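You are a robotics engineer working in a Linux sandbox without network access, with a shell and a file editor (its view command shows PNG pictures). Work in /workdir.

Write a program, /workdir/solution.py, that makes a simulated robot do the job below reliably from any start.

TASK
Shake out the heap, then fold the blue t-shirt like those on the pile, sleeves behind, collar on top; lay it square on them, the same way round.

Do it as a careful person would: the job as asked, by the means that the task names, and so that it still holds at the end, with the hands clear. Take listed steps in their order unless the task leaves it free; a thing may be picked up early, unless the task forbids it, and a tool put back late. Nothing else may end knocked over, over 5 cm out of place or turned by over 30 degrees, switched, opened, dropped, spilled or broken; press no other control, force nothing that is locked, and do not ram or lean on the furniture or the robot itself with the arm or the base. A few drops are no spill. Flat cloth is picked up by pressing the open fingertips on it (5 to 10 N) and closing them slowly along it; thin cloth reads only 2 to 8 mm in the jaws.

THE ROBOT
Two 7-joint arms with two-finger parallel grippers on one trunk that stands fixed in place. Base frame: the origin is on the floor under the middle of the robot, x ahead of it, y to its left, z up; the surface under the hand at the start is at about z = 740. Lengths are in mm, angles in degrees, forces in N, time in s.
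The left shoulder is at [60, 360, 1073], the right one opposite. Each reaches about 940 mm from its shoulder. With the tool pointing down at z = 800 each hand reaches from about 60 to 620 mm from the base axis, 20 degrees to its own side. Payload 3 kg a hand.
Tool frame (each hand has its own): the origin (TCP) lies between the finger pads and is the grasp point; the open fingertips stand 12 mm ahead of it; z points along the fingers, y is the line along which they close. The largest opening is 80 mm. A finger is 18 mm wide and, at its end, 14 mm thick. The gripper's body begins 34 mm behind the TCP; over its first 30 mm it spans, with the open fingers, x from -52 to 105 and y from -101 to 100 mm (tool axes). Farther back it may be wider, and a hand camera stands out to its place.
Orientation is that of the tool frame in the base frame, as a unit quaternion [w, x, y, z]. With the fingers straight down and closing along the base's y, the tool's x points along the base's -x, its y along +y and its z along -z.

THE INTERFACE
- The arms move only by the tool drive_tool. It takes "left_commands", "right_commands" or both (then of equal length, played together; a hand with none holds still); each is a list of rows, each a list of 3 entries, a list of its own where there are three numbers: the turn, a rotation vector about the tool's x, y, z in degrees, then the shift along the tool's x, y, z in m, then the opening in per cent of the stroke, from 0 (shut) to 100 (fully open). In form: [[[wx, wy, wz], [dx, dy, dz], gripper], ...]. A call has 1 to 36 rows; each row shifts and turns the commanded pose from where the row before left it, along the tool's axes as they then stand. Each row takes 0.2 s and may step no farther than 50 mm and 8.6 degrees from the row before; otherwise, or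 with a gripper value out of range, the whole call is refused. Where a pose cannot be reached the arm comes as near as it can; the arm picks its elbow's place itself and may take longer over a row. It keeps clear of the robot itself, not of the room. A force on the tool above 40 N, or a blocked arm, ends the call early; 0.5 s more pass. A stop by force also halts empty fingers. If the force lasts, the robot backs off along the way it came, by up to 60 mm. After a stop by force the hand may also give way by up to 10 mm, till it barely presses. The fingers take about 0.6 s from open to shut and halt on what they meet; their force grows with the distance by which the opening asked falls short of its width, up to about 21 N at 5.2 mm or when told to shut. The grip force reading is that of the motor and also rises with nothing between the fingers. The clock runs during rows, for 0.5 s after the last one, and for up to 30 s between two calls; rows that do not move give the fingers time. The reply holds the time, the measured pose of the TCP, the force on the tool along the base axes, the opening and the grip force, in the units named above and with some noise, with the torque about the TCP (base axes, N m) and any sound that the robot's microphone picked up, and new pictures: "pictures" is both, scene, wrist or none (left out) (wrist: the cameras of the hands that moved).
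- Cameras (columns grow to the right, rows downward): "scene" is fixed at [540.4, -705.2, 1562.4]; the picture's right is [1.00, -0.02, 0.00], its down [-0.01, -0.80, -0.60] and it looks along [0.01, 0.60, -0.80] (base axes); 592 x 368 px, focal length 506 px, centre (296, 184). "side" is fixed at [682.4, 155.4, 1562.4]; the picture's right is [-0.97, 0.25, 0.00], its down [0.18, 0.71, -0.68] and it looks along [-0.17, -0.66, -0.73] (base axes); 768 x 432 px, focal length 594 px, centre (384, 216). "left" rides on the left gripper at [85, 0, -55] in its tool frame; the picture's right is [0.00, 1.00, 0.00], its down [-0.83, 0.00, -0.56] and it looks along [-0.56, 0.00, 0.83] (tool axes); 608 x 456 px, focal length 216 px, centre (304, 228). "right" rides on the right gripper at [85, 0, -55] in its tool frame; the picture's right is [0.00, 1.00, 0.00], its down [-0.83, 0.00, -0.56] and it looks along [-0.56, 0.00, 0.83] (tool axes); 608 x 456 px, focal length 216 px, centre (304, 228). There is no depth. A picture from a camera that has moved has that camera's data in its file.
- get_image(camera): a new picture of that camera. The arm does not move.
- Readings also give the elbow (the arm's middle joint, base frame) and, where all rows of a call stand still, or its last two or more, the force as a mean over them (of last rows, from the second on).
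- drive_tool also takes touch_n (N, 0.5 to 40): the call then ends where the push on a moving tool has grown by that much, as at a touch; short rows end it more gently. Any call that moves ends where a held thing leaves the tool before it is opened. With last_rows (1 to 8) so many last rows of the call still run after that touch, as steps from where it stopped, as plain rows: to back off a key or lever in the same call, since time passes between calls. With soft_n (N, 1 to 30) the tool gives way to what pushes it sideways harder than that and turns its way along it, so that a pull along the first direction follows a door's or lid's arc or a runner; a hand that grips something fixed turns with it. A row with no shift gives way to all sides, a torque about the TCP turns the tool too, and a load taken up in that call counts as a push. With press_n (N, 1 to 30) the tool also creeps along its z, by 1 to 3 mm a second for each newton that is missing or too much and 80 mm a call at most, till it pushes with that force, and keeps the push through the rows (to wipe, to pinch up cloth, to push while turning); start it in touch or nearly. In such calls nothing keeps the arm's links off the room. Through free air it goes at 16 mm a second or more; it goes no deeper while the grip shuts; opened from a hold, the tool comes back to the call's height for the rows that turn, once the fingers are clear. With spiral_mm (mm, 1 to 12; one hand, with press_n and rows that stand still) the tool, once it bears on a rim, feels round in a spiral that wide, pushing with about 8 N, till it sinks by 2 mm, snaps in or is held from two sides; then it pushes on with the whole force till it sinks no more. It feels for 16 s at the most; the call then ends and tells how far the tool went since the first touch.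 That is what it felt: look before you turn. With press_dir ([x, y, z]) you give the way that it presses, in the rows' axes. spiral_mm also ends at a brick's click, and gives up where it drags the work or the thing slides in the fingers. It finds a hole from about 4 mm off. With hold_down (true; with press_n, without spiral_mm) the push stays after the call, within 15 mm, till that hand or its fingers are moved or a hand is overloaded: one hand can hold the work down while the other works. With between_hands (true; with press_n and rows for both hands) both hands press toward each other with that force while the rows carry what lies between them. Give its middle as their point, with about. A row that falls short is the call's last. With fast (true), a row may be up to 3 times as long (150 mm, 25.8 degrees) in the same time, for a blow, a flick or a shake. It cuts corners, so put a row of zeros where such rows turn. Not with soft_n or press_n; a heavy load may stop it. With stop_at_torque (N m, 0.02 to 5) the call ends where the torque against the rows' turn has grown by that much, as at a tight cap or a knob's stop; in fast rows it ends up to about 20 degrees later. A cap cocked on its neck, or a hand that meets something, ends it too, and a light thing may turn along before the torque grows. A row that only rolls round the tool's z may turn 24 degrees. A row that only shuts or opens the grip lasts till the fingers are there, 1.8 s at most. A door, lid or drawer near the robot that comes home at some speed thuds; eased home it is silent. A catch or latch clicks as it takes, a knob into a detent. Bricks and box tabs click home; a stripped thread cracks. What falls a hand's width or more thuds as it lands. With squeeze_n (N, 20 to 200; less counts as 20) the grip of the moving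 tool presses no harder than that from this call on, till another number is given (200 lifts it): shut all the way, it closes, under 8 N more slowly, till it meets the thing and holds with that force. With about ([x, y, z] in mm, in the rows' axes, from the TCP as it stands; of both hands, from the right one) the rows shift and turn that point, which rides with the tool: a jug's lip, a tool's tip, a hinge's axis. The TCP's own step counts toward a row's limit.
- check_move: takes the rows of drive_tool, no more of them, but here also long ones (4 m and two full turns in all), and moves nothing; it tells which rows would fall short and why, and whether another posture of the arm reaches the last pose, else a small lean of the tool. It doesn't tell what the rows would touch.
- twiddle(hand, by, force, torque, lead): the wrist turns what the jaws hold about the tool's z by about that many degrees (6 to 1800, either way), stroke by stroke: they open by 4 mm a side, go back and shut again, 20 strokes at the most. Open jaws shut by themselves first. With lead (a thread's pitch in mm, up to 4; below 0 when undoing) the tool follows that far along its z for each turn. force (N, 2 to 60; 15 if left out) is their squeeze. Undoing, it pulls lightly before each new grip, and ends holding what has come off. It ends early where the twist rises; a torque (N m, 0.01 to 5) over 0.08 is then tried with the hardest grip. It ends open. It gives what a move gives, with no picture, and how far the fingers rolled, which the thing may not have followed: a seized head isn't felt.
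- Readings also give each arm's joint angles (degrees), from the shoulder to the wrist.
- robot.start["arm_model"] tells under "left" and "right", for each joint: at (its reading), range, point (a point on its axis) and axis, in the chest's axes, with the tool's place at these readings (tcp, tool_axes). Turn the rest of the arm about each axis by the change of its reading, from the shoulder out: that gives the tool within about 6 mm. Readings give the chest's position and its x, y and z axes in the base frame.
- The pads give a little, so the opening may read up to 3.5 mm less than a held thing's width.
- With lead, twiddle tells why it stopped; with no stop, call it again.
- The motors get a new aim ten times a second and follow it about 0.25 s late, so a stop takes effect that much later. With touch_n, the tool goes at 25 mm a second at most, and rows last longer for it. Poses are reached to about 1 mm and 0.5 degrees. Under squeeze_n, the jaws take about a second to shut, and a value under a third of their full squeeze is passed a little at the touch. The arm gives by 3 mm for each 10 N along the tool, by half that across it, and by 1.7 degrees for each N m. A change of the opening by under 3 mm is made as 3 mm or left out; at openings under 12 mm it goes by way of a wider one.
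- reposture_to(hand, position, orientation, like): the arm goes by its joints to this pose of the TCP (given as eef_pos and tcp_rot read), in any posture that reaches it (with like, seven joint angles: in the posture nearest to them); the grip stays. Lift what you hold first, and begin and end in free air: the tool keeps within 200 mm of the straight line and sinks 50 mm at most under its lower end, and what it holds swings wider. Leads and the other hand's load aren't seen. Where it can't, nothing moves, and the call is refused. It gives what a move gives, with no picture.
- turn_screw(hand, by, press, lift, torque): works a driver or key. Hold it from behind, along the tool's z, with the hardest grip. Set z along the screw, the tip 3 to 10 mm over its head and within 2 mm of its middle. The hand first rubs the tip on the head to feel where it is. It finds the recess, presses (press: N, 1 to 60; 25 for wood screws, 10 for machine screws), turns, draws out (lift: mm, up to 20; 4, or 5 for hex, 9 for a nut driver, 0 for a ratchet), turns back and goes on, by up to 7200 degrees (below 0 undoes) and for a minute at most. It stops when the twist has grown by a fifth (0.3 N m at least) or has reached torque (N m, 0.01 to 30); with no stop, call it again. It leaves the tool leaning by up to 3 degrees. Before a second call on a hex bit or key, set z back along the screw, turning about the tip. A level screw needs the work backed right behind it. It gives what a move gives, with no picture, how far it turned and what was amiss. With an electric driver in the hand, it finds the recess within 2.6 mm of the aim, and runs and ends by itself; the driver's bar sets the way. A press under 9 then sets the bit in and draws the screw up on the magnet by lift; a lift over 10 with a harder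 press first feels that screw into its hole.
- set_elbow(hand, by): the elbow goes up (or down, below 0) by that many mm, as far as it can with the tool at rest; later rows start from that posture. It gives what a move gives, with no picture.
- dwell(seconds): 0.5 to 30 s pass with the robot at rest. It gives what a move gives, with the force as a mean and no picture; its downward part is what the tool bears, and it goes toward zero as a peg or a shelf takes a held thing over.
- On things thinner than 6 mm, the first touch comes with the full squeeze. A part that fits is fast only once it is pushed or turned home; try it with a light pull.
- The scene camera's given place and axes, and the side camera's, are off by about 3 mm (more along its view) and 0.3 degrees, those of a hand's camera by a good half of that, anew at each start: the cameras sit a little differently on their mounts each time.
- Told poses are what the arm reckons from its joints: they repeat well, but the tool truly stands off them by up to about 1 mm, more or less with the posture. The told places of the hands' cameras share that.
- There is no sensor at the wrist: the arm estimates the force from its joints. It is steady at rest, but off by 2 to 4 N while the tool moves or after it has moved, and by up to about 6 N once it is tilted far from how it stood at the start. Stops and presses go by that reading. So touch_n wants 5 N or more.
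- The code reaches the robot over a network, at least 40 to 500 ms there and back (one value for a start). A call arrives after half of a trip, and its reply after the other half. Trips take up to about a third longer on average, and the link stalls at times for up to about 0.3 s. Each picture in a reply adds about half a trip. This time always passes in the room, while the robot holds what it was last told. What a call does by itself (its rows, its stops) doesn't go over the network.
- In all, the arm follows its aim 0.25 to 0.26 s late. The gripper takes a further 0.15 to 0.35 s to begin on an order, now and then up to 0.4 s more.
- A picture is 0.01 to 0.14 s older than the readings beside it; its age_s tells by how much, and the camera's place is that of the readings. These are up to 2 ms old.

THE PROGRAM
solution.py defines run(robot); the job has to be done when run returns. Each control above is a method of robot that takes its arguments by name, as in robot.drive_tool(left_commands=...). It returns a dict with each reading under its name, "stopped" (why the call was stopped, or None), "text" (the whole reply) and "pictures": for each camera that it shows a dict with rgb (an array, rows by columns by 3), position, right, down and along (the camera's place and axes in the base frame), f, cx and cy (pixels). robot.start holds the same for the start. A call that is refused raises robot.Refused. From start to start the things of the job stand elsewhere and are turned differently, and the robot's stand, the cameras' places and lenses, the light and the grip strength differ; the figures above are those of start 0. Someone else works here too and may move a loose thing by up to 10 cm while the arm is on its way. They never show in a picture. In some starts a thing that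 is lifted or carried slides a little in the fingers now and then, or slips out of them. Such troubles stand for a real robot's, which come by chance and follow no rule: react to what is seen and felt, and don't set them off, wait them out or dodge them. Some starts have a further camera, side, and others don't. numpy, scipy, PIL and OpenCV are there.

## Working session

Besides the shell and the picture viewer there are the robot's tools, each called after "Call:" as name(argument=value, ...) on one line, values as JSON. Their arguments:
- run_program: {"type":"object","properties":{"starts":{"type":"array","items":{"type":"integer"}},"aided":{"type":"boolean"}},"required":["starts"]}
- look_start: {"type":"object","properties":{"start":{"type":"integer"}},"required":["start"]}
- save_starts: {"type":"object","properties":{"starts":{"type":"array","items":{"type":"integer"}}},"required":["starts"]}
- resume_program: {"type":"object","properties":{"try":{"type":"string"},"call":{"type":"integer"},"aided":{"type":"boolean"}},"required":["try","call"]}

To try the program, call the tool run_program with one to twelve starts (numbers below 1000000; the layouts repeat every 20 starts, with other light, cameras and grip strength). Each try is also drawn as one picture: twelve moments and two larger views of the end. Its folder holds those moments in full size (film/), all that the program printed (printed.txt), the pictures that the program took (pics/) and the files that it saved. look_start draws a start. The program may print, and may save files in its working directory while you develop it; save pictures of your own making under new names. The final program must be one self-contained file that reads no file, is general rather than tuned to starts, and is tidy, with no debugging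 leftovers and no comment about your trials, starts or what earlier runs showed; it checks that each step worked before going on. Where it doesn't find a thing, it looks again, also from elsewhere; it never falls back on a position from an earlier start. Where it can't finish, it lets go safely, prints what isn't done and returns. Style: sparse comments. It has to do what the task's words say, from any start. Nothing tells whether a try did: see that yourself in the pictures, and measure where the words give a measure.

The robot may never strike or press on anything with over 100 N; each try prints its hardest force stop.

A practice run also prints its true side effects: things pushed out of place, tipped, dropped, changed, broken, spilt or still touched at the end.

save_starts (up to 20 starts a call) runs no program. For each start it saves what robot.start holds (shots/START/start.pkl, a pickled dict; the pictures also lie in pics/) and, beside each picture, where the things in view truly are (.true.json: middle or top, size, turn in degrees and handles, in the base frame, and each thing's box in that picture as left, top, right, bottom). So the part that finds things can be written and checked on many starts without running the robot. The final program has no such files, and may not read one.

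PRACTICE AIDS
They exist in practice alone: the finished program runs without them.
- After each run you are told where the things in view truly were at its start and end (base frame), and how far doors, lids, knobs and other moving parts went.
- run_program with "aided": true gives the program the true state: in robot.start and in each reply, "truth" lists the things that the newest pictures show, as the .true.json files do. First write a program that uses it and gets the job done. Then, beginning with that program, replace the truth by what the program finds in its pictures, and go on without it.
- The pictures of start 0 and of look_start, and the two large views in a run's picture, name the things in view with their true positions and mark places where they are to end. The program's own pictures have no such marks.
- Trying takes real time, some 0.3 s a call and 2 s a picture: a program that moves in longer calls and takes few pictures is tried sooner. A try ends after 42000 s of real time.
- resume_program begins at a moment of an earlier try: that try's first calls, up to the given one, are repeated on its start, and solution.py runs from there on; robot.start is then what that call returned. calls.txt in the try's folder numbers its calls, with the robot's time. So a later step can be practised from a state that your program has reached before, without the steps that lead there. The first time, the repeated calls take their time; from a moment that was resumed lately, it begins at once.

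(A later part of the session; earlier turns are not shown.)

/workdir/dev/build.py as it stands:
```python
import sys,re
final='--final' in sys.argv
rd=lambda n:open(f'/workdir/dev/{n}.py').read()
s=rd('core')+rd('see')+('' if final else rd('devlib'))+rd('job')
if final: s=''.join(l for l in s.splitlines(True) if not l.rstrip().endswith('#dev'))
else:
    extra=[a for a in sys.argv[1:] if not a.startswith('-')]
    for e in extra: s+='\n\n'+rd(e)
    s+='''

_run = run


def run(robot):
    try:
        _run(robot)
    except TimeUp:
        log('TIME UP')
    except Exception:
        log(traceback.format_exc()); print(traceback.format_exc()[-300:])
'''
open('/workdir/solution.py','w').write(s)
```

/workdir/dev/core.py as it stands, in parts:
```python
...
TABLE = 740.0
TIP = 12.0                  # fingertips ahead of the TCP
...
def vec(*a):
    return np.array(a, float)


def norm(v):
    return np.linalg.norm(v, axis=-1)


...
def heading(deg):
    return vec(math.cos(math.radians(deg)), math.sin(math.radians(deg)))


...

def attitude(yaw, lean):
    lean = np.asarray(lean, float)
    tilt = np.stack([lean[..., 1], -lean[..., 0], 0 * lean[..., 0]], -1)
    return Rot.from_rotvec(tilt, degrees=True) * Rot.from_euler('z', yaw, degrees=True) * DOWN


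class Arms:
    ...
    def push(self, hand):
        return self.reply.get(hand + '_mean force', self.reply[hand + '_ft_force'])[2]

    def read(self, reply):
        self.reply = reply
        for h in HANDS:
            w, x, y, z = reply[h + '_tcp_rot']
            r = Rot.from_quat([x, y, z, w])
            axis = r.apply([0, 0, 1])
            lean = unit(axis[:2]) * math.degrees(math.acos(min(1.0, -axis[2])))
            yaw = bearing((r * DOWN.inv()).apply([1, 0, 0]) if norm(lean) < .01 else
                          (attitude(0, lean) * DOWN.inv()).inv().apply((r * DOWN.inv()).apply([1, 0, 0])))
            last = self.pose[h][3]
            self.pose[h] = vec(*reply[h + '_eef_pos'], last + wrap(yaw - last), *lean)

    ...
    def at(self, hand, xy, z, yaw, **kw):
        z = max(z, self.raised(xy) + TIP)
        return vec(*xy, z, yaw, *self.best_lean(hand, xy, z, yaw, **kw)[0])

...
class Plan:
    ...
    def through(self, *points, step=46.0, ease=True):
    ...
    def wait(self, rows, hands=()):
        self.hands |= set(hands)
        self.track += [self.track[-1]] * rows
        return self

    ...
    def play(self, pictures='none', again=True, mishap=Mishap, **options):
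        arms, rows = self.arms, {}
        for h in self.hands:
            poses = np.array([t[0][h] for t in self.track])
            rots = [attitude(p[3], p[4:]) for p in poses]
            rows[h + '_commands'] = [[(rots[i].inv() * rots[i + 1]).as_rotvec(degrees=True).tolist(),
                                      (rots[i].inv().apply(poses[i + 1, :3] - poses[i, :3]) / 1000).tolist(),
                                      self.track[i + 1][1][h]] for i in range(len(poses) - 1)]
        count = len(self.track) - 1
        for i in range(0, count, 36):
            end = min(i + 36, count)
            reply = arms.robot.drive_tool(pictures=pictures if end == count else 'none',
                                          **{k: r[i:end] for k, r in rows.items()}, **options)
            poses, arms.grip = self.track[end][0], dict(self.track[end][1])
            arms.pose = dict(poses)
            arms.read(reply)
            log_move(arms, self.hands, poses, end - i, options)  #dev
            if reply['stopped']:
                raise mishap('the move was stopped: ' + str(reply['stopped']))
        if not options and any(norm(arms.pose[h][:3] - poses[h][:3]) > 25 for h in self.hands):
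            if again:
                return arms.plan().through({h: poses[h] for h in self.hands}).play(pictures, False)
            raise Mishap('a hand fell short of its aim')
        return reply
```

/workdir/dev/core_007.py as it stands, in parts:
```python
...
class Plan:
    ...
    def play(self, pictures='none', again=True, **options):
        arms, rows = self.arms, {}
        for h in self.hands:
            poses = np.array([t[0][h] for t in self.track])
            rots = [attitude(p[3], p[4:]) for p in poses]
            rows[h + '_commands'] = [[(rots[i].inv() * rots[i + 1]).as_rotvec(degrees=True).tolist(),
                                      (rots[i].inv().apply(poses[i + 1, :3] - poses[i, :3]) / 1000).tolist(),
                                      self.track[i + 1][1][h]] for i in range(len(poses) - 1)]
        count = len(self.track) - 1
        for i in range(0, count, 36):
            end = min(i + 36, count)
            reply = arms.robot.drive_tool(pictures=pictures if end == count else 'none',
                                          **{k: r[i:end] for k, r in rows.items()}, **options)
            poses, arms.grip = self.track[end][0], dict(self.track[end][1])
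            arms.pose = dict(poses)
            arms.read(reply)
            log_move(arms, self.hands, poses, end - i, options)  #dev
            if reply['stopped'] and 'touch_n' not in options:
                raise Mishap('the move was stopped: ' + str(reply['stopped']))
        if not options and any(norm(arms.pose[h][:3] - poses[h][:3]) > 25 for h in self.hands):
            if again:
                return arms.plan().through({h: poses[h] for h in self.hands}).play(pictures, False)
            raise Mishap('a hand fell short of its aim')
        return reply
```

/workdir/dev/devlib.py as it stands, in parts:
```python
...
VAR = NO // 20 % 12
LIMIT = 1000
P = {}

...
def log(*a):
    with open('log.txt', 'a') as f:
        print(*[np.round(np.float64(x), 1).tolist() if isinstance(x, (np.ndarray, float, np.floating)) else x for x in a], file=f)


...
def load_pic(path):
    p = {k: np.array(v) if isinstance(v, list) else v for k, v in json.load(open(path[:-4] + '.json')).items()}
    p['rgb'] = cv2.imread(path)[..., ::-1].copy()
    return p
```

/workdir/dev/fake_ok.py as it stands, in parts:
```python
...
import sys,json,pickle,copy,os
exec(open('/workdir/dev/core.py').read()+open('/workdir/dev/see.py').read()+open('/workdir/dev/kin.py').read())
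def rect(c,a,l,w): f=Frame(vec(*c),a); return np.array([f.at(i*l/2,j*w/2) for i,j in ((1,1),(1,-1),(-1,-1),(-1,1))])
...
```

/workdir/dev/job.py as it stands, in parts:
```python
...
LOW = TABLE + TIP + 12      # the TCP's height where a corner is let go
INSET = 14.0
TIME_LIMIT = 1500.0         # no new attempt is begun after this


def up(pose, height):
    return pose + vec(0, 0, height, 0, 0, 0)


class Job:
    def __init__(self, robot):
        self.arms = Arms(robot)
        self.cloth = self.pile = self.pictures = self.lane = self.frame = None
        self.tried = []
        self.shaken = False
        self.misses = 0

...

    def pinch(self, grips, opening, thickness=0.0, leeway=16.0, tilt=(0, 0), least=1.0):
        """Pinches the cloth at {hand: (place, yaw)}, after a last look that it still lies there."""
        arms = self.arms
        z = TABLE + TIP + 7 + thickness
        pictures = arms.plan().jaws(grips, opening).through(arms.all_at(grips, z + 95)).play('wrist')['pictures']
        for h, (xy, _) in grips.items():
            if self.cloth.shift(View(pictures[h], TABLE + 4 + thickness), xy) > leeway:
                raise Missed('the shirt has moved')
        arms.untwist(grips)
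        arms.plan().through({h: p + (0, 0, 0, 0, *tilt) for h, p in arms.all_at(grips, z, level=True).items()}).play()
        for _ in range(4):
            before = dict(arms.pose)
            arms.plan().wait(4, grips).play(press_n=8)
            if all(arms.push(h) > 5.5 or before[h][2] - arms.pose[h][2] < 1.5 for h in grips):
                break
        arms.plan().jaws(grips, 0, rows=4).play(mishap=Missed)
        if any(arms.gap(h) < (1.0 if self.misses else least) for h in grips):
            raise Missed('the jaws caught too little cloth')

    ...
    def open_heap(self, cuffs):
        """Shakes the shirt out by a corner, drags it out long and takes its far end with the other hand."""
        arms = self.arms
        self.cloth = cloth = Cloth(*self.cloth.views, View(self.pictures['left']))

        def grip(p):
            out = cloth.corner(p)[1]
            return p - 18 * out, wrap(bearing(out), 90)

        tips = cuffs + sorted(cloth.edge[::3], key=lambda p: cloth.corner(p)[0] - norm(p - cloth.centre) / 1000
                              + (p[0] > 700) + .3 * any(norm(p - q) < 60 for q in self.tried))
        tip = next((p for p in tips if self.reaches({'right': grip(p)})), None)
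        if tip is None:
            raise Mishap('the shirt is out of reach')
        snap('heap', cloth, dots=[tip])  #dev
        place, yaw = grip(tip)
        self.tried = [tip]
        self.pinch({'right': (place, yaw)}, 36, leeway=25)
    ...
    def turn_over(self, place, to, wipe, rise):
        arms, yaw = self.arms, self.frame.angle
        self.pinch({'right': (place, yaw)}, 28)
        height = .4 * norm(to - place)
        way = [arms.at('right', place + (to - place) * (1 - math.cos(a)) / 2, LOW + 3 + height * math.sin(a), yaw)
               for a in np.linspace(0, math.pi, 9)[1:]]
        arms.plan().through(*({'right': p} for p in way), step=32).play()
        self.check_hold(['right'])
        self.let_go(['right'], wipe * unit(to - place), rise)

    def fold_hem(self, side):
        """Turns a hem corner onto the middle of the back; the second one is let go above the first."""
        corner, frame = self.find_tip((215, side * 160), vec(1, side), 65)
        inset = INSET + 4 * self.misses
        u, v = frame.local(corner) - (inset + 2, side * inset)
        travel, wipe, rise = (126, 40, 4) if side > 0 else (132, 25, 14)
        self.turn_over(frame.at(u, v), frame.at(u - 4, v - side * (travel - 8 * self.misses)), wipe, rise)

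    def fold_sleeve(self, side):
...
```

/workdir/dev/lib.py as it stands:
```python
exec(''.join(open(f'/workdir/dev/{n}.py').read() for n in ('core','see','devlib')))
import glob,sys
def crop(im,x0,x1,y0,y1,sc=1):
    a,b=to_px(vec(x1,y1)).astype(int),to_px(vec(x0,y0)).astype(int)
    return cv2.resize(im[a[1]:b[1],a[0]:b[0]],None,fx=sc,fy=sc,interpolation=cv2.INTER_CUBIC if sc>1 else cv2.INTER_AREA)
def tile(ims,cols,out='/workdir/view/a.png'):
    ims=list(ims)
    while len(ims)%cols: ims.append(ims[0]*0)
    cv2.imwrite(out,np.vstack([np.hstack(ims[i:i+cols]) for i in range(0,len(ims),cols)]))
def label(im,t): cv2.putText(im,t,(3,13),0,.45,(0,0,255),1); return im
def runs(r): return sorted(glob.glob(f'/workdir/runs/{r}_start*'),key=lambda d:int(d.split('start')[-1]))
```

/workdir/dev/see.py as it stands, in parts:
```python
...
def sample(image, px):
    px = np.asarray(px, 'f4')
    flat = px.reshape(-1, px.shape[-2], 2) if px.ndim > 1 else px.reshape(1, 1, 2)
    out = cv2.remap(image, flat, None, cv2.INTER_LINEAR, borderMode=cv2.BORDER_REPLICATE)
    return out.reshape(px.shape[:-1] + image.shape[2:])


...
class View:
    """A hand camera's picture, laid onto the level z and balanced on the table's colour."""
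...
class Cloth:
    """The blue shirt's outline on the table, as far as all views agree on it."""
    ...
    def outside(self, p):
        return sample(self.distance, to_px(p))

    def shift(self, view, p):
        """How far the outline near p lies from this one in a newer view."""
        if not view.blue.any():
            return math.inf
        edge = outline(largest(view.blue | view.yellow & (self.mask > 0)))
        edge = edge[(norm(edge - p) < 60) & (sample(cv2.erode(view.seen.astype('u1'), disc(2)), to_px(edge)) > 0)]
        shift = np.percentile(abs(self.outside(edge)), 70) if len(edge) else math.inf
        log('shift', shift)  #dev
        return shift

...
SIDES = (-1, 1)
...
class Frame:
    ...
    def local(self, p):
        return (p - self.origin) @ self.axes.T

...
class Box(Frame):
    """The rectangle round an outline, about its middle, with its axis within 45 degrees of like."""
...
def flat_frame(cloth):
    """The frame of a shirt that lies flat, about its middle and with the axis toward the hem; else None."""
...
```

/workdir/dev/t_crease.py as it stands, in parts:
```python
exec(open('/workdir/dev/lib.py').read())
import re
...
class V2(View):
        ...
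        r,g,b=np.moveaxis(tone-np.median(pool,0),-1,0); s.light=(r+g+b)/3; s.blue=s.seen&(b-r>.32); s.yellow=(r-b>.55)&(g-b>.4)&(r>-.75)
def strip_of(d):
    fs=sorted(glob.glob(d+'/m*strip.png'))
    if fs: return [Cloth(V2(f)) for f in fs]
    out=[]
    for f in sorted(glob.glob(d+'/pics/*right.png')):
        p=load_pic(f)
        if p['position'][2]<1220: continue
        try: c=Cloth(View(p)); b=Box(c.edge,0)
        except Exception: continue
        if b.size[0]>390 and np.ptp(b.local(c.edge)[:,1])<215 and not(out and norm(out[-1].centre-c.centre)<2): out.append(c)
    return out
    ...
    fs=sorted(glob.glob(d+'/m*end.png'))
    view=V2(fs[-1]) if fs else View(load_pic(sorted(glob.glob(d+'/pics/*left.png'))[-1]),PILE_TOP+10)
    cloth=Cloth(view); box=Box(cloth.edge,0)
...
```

View /workdir/view/b.png

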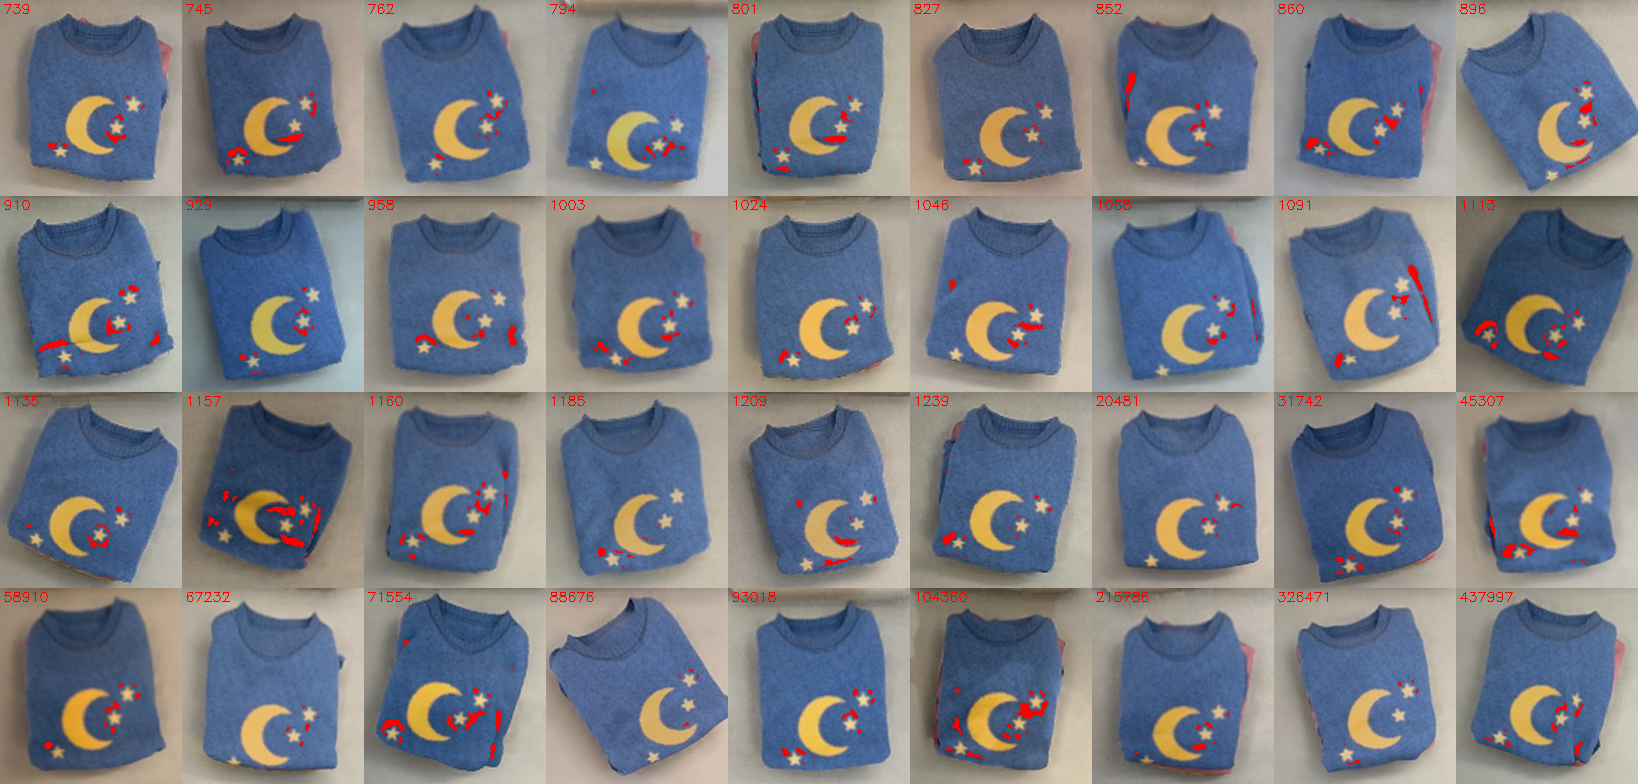

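View /workdir/view/a.png

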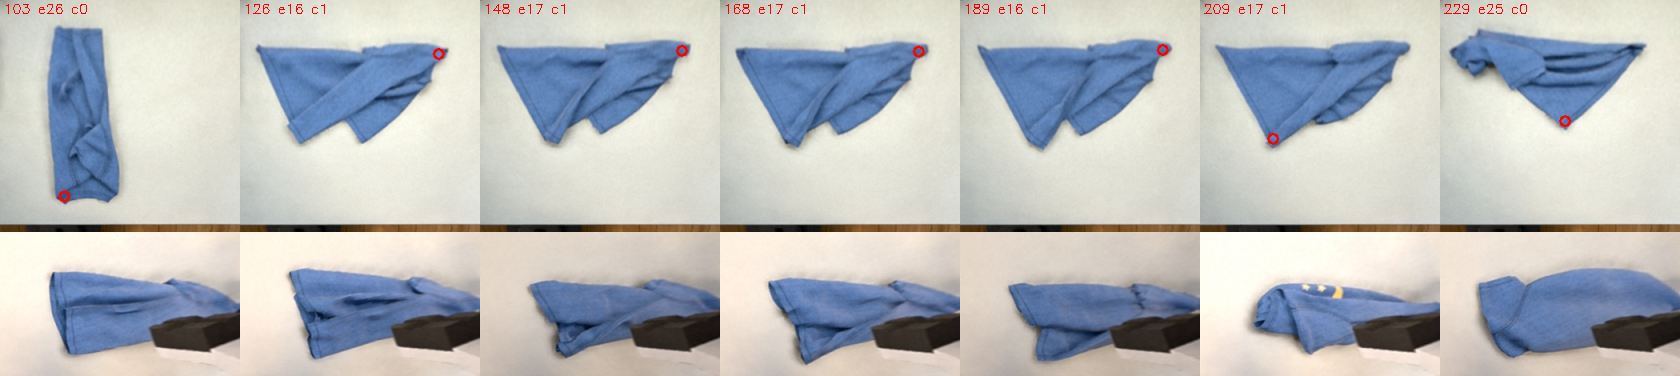

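```bash
cd /workdir; cat > dev/t_stage.py <<'E'
exec(open('/workdir/dev/t_crease.py').read().split('def strip_of')[0])
os.chdir('/tmp')
def seqs(d):
    fs=sorted(glob.glob(d+'/m*.png'))
    if fs: return [[Cloth(V2(f)) for f in fs[i-4:i+1]] for i,f in enumerate(fs) if 'strip' in f and all('side' in x for x in fs[i-4:i])]
    cs=[]
    for f in sorted(glob.glob(d+'/pics/*right.png')):
        p=load_pic(f)
        if p['position'][2]<1220: continue
        try: cs.append(Cloth(View(p)))
        except Exception: pass
    out=[]
    for i,c in enumerate(cs):
        try: b=Box(c.edge,0)
        except Exception: continue
        if i>4 and b.size[0]>390 and np.ptp(b.local(c.edge)[:,1])<215 and norm(cs[i-1].centre-c.centre)>2: out.append(cs[i-4:i+1])
    return out
rows=[]
for d in [d for r in sys.argv[1:] for d in runs(r)]:
    for s in seqs(d):
        F=flat_frame(s[0])
        if F is None: continue
        E=[]
        for c in s:
            p=F.local(c.edge); q=p[abs(p[:,0]-175)<5,1]; m=p[abs(p[:,0])<5,1]; E.append((q.max(),q.min(),m.max(),m.min()))
        E=np.array(E).round().astype(int)
        rows.append((E[4,0]-E[4,1],d.split('/')[-1][2:].replace('start',''),E,s))
rows.sort(key=lambda r:r[0])
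for w,n,E,s in rows: print(w,n,'hemL',*E[:,0],'| hemR',*-E[:,1],'| mid',E[4,2],-E[4,3])
tile([label(crop(np.clip(c.views[0].rgb*(210/np.percentile(c.views[0].rgb[c.seen],80)),0,255).astype('u1')[...,::-1].copy(),250,740,-460,40,.75),n) for w,n,E,s in rows[:6]+rows[-2:] for c in s],10)
E
python3 dev/t_stage.py 014 015 016
```

```text
122 6_58910 hemL 157 76 78 76 74 | hemR 158 148 148 46 48 | mid 94 62
124 6_71554 hemL 152 68 68 62 62 | hemR 160 146 146 60 62 | mid 90 82
128 6_20481 hemL 158 74 76 68 68 | hemR 158 148 148 58 60 | mid 78 71
128 6_104360 hemL 160 82 86 78 78 | hemR 162 150 150 48 50 | mid 83 77
132 4_801 hemL 156 84 82 78 76 | hemR 158 142 144 54 56 | mid 80 76
132 6_437997 hemL 164 81 81 79 79 | hemR 159 149 149 53 53 | mid 96 72
134 5_1157 hemL 159 79 81 79 77 | hemR 160 150 150 57 57 | mid 94 73
134 5_1160 hemL 159 87 85 81 79 | hemR 157 145 145 53 55 | mid 84 72
136 6_31742 hemL 158 75 75 73 73 | hemR 160 147 146 63 63 | mid 87 78
138 5_1209 hemL 157 81 81 77 75 | hemR 157 149 149 61 63 | mid 95 73
138 6_104360 hemL 159 87 87 87 85 | hemR 159 151 151 51 53 | mid 88 72
140 4_794 hemL 157 83 83 87 85 | hemR 157 148 148 57 55 | mid 99 83
141 6_326471 hemL 159 82 82 76 78 | hemR 157 145 145 63 63 | mid 90 68
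142 6_20481 hemL 153 79 79 77 77 | hemR 153 144 145 65 65 | mid 94 89
143 5_1003 hemL 154 76 78 78 76 | hemR 157 149 149 65 67 | mid 92 87
144 5_1046 hemL 158 88 90 88 86 | hemR 156 146 146 58 58 | mid 96 82
144 5_1091 hemL 160 94 94 90 88 | hemR 160 150 150 54 56 | mid 89 75
144 5_1135 hemL 157 79 81 83 79 | hemR 161 149 149 63 65 | mid 93 86
144 6_215786 hemL 155 87 89 89 89 | hemR 159 137 137 53 55 | mid 99 67
146 4_929 hemL 163 87 89 83 81 | hemR 159 151 149 63 65 | mid 90 81
146 6_93018 hemL 155 87 89 87 87 | hemR 159 147 147 57 59 | mid 98 77
147 4_745 hemL 158 78 80 78 76 | hemR 159 153 153 71 71 | mid 79 93
148 4_852 hemL 159 65 69 69 67 | hemR 157 169 169 81 81 | mid 75 91
148 4_860 hemL 160 74 76 70 68 | hemR 160 150 150 80 80 | mid 83 88
150 6_31742 hemL 157 75 77 75 75 | hemR 161 149 149 75 75 | mid 96 78
151 5_1024 hemL 160 78 78 76 74 | hemR 158 150 150 76 77 | mid 99 85
152 5_1113 hemL 155 73 75 69 69 | hemR 158 150 150 82 83 | mid 94 90
152 6_58910 hemL 152 66 68 66 66 | hemR 160 154 154 86 86 | mid 94 88
154 5_1239 hemL 159 91 93 87 87 | hemR 165 151 151 65 67 | mid 85 77
156 4_739 hemL 161 97 99 93 91 | hemR 161 151 151 61 65 | mid 94 78
160 5_1185 hemL 155 81 83 79 79 | hemR 157 149 149 81 81 | mid 100 90
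160 6_67232 hemL 150 92 92 90 90 | hemR 154 144 144 70 70 | mid 99 86
161 4_827 hemL 155 81 81 79 77 | hemR 155 151 151 84 84 | mid 96 84
162 5_1046 hemL 156 82 82 88 86 | hemR 158 150 148 82 76 | mid 98 80
162 5_1068 hemL 160 82 84 88 88 | hemR 160 152 152 74 74 | mid 100 82
162 6_88676 hemL 157 77 79 85 83 | hemR 161 157 157 77 79 | mid 99 83
164 6_45307 hemL 155 95 97 91 91 | hemR 155 143 143 73 73 | mid 69 87
166 4_910 hemL 158 87 87 85 83 | hemR 157 149 151 85 83 | mid 95 87
172 6_31742 hemL 156 102 100 96 96 | hemR 158 146 146 74 76 | mid 90 89
```

View /workdir/view/a.png

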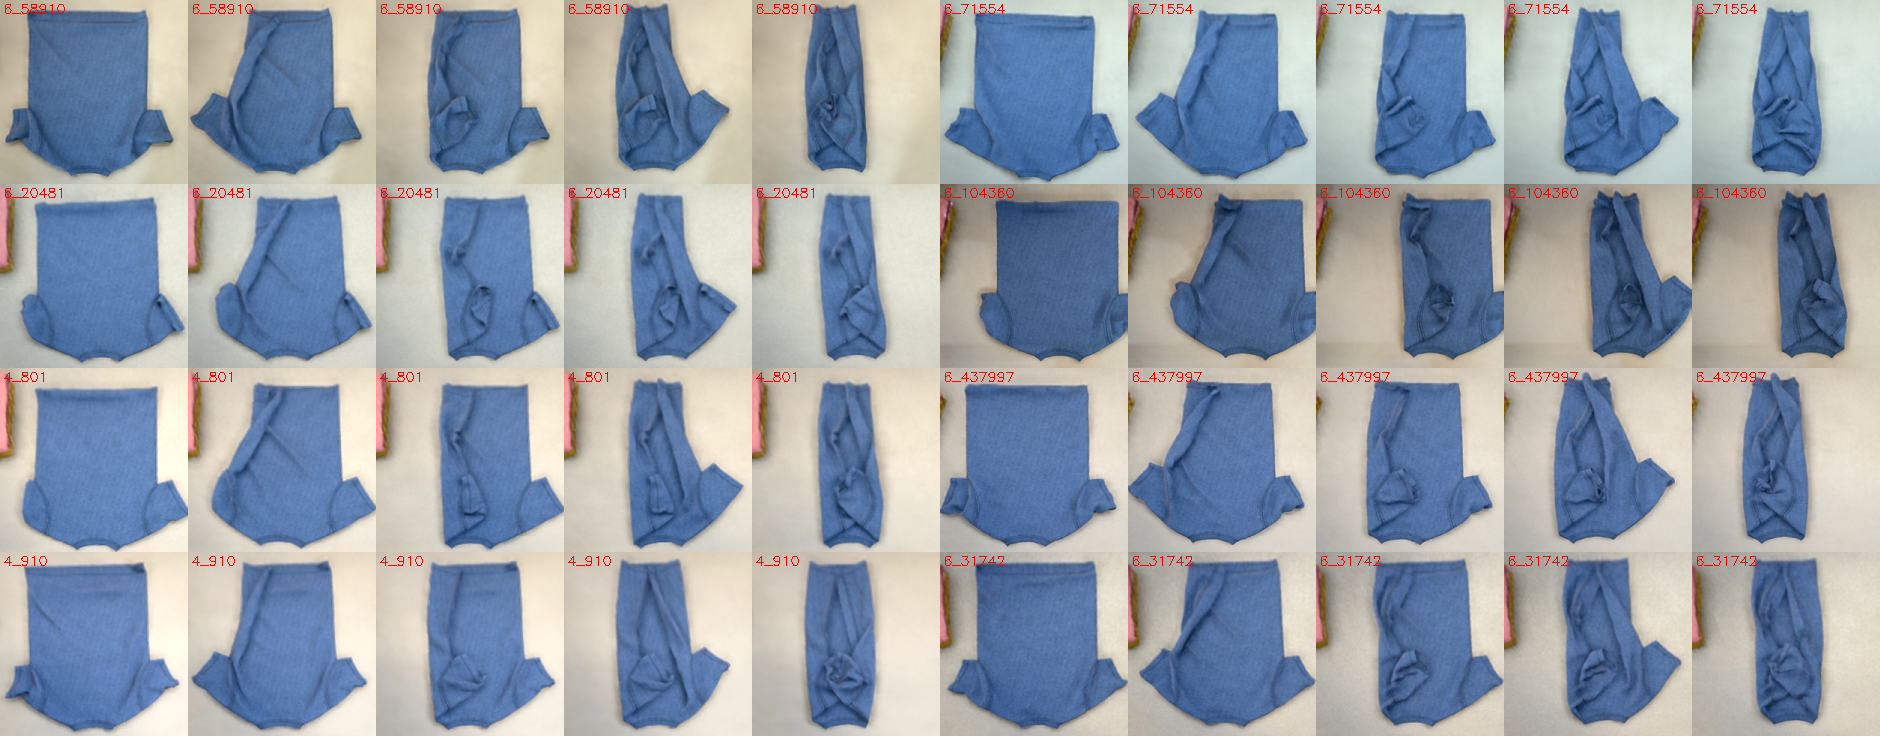

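```bash
cd /workdir; for r in 010 011 012 013; do f=$(ls -d runs/${r}_* | head -1); echo "== $r $(ls -d runs/${r}_* | wc -l)"; grep -A8 'def fold_hem' $f/solution.py | tail -7 | grep -v '^$' | cut -c1-170; done; python3 dev/t_stage.py 010 011 012 013 2>&1 | cut -c1-100 | sort -k2,2
```

```text
== 010 12
        frame, inset = self.frame, INSET + 4 * self.misses
        u, v = frame.local(self.find_tip((210, side * 160), vec(1, side), 60)) - (inset + 2, side * inset)
        travel, wipe, rise = (112, 40, 4) if side > 0 else (118, 25, 14)
        self.turn_over(frame.at(u, v), frame.at(u - 4, v - side * (travel - 8 * self.misses)), wipe, rise)
    def fold_sleeve(self, side):
        """Turns a sleeve across the back, so far that the shirt gets the pile's width."""
== 011 12
        frame, inset = self.frame, INSET + 4 * self.misses
        u, v = frame.local(self.find_tip((210, side * 160), vec(1, side), 60)) - (inset + 2, side * inset)
        travel, wipe, rise = (112, 40, 4) if side > 0 else (118, 25, 14)
        self.turn_over(frame.at(u, v), frame.at(u - 4, v - side * (travel - 8 * self.misses)), wipe, rise)
    def fold_sleeve(self, side):
        """Turns a sleeve across the back, so far that the shirt gets the pile's width."""
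== 012 1
        frame, inset = self.frame, INSET + 4 * self.misses
        u, v = frame.local(self.find_tip((210, side * 160), vec(1, side), 60)) - (inset + 2, side * inset)
        travel, wipe, rise = (112, 40, 4) if side > 0 else (118, 25, 14)
        self.turn_over(frame.at(u, v), frame.at(u - 4, v - side * (travel - 8 * self.misses)), wipe, rise)
    def fold_sleeve(self, side):
        """Turns a sleeve across the back, so far that the shirt gets the pile's width."""
== 013 12
        frame, inset = self.frame, INSET + 4 * self.misses
        u, v = frame.local(self.find_tip((210, side * 160), vec(1, side), 60)) - (inset + 2, side * inset)
        travel, wipe, rise = (138, 40, 4) if side > 0 else (144, 25, 14)
        travel += (VAR // 2 % 3 - 1) * 8 + 6 * (VAR % 2) - 3  #dev
        self.turn_over(frame.at(u, v), frame.at(u - 4, v - side * (travel - 8 * self.misses)), wipe, rise)
    def fold_sleeve(self, side):
144 1_249 hemL 158 88 88 84 82 | hemR 162 152 152 60 62 | mid 91 77
144 1_272 hemL 161 71 71 85 83 | hemR 160 154 154 63 61 | mid 102 74
170 1_293 hemL 154 90 90 88 86 | hemR 156 144 144 86 84 | mid 86 94
154 1_314 hemL 157 87 87 97 97 | hemR 159 153 153 55 57 | mid 95 81
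156 1_338 hemL 161 83 81 81 79 | hemR 161 151 153 77 77 | mid 87 89
152 1_357 hemL 153 85 87 101 101 | hemR 160 147 145 49 51 | mid 103 75
150 1_370 hemL 157 81 83 83 81 | hemR 157 151 151 67 69 | mid 92 82
160 1_395 hemL 160 74 76 100 100 | hemR 154 154 154 58 60 | mid 102 73
174 1_407 hemL 154 82 84 86 84 | hemR 156 150 148 90 90 | mid 88 86
163 1_436 hemL 158 79 81 107 107 | hemR 158 150 150 56 56 | mid 104 71
162 1_444 hemL 160 74 72 80 78 | hemR 156 160 160 86 84 | mid 84 86
174 1_462 hemL 150 94 94 92 92 | hemR 158 148 150 86 82 | mid 108 64
151 3_482 hemL 155 71 71 69 67 | hemR 158 150 148 86 84 | mid 95 83
140 3_509 hemL 158 84 88 84 82 | hemR 162 154 154 56 58 | mid 100 70
156 3_535 hemL 155 83 85 81 79 | hemR 159 151 149 77 77 | mid 95 89
130 3_541 hemL 158 84 82 82 80 | hemR 156 148 148 48 50 | mid 88 72
152 3_568 hemL 157 87 87 85 83 | hemR 159 149 149 69 69 | mid 93 87
142 3_597 hemL 155 71 71 67 65 | hemR 161 153 153 77 77 | mid 86 88
142 3_605 hemL 159 87 87 83 81 | hemR 159 147 147 61 61 | mid 84 80
122 3_626 hemL 152 70 70 68 66 | hemR 160 156 156 54 56 | mid 95 69
130 3_643 hemL 158 96 98 86 84 | hemR 158 148 148 44 46 | mid 94 72
118 3_671 hemL 157 75 75 69 67 | hemR 160 149 148 52 51 | mid 94 74
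138 3_693 hemL 157 65 65 71 71 | hemR 159 159 159 67 67 | mid 82 94
116 3_704 hemL 157 65 67 65 63 | hemR 159 151 151 53 53 | mid 87 65
```

```bash
cd /workdir; python3 - <<'E'
exec(open('/workdir/dev/lib.py').read())
ims=[]
for n in (71554,437997,215786,93018,67232,88676):
    d=f'/workdir/runs/016_start{n}/pics/'
    c=[]
    for f in sorted(glob.glob(d+'*right.png')):
        p=load_pic(f); tcp=p['position']-85*(-.829*p['down']-.559*p['along'])+55*(-.559*p['down']+.829*p['along'])
        if 845<tcp[2]<870 and tcp[0]>640 and os.path.exists(f.replace('right.png','left.png')): c.append((f,p,tcp))
    f,p,tcp=c[-1]
    X,Y=np.meshgrid(tcp[0]+45-np.arange(400)*.5,tcp[1]+150-np.arange(400)*.5,indexing='ij'); D=np.dstack([X,Y,0*X+752])-p['position']; z=D@p['along']
    im=sample(p['rgb'],np.dstack([D@p['right']/z*p['f']+p['cx'],D@p['down']/z*p['f']+p['cy']]))
    ims.append(label(np.clip(im[...,::-1]*1.5,0,255).astype('u1'),str(n)))
tile(ims,3)
E
```

```text
(no output)
```

View /workdir/view/a.png

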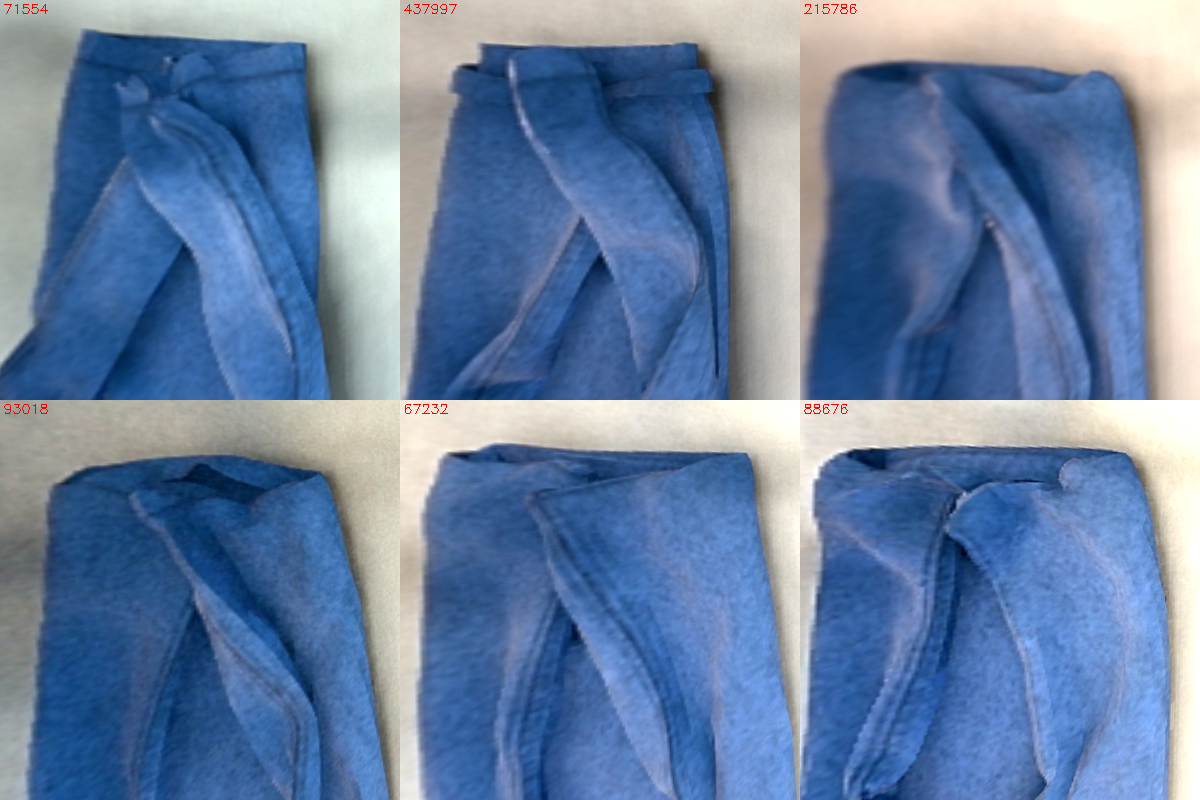

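```bash
cd /workdir; cp dev/job.py dev/job_016.py; cp dev/core.py dev/core_016.py; cp dev/see.py dev/see_016.py; python3 - <<'E'
def sub(path,a,b):
    s=open(path).read(); assert s.count(a)==1,(a,s.count(a)); open(path,'w').write(s.replace(a,b))
J='/workdir/dev/job.py'; C='/workdir/dev/core.py'; S='/workdir/dev/see.py'
sub(C,'''    def read(self, reply):''','''    def clearance(self, hand):
        """The height of the fingertips over the table."""
        lean = math.radians(norm(self.pose[hand][4:]))
        return self.pose[hand][2] - TABLE - TIP * math.cos(lean) - 9 * math.sin(lean)

    def feel_down(self, hand):
        """Lowers the fingertips to just over the table; tells whether they met something on the way."""
        plan = self.plan().through({hand: up(self.pose[hand], 1.5 - self.clearance(hand))}, step=1.2, ease=False)
        return bool(plan.play(touch_n=5)['stopped'])

    def read(self, reply):''')
sub(C,"            if reply['stopped']:\n","            if reply['stopped'] and 'touch_n' not in options:\n")
sub(J,'''def up(pose, height):
    return pose + vec(0, 0, height, 0, 0, 0)


''','')
sub(C,'''def attitude(yaw, lean):''','''def up(pose, height):
    return pose + vec(0, 0, height, 0, 0, 0)


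def attitude(yaw, lean):''')
sub(S,'''    def shift(self, view, p):''','''    def under_a_finger(self, place, yaw, opening):
        return self.outside(place + np.outer(SIDES, (opening / 2 + 7) * heading(yaw + 90))).min() < -3

    def shift(self, view, p):''')
sub(J,'''        for _ in range(4):
            before = dict(arms.pose)
            arms.plan().wait(4, grips).play(press_n=8)
            if all(arms.push(h) > 5.5 or before[h][2] - arms.pose[h][2] < 1.5 for h in grips):
                break
        arms.plan().jaws''','''        if hands := [h for h in grips if self.cloth.under_a_finger(*grips[h], opening) or arms.feel_down(h)]:
            self.press(hands)
        arms.plan().jaws''')
sub(J,'''    def pinch(self, grips,''','''    def press(self, hands):
        """Presses the fingertips on the cloth. Any that end up on the bare table, where they would jam, are lifted clear."""
        arms = self.arms
        for _ in range(4):
            before = dict(arms.pose)
            arms.plan().wait(4, hands).play(mishap=Missed, press_n=8)
            if all(arms.push(h) > 5.5 or before[h][2] - arms.pose[h][2] < 1.5 for h in hands):
                break
        if clear := {h: up(arms.pose[h], 3.5) for h in hands if arms.clearance(h) < .8}:
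            arms.plan().through(clear, ease=False).play()
            log('lifted clear')  #dev

    def pinch(self, grips,''')
sub(J,'''        tips = cuffs + sorted(''','''        cuffs = [] if self.took_cuff else cuffs     # the same grip again would give the same shape again
        self.took_cuff = bool(cuffs)
        tips = cuffs + sorted(''')
sub(J,"self.shaken = False","self.shaken = self.took_cuff = False")
sub(J,'''        arms.plan().through(*({'right': p} for p in way), step=32).play()
''','''        if wipe in (40, 25) or VAR >= 6:  #dev
            k, peak = (.35, .22) if VAR // 2 % 2 and wipe in (40, 25) else (.5, .36)  #dev
            way = [arms.at('right', place + k * (to - place), LOW + 3 + peak * norm(to - place), yaw), arms.at('right', to, LOW + 3, yaw)]  #dev
        arms.plan().through(*({'right': p} for p in way), step=32).play()
''')
sub(J,'''(132, 25, 14)
''','''(132, 25, 14)
        travel = 130 + 12 * (VAR % 2)  #dev
''')
sub(J,"TIME_LIMIT = 1500.0","TIME_LIMIT = 2000.0")
sub('/workdir/dev/devlib.py',"LIMIT = 1000\nP = {}","LIMIT = 480\nP = {'once': True}")
E
python3 dev/build.py; python3 dev/fake_ok.py 3; grep -c touch_n /tmp/fake/log.txt; grep -E 'MISHAP|Trace' /tmp/fake/log.txt; python3 dev/fake_ok.py 143; python3 -c "
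print([2400+20*v+l for v,l in enumerate((4,6,3,8,2,14,7,12,16,18,13,10))])"
```

```text
time 237.29999999999987 state 11
2
time 236.49999999999991 state 11
[2404, 2426, 2443, 2468, 2482, 2514, 2527, 2552, 2576, 2598, 2613, 2630]
```

```bash
cd /workdir && ls dev runs | head -100 && wc -l dev/core.py dev/see.py dev/job.py solution.py
```

```text
dev:
base.py
brief.py
build.py
core.py
core_007.py
core_016.py
devlib.py
e1.py
e2.py
e3.py
ends.py
endsheet.py
fake.py
fake_ok.py
final_016.py
j3.py
job.py
job_007.py
job_011.py
job_014.py
job_015.py
job_016.py
judge.py
kin.py
lib.py
ortho.py
p1.py
r1.py
see.py
see_016.py
sheet.py
sheet0.py
snaps.py
story.py
t_basket.py
t_collar.py
t_crease.py
t_fit.py
t_flat.py
t_hem.py
t_hover.py
t_neck.py
t_pads.py
t_pile.py
t_pile0.py
t_seg.py
t_sleeve.py
t_stage.py
t_strip.py
t_turn.py
util.py
vis.py
x_press.py
x_press2.py
x_reach.py

runs:
002_start3
003_start0
003_start2
003_start4
003_start6
004_start0
004_start1
004_start10
004_start15
004_start17
004_start19
004_start2
004_start3
004_start4
004_start6
004_start7
004_start8
005_start11
005_start16
005_start19
006_start20
006_start21
006_start22
006_start23
006_start24
006_start25
006_start26
006_start27
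006_start28
006_start31
006_start36
006_start39
007_start240
007_start261
007_start282
007_start303
007_start324
007_start345
007_start366
007_start387
007_start408
007_start431
  217 dev/core.py
  315 dev/see.py
  427 dev/job.py
 1022 solution.py
 1981 total
```

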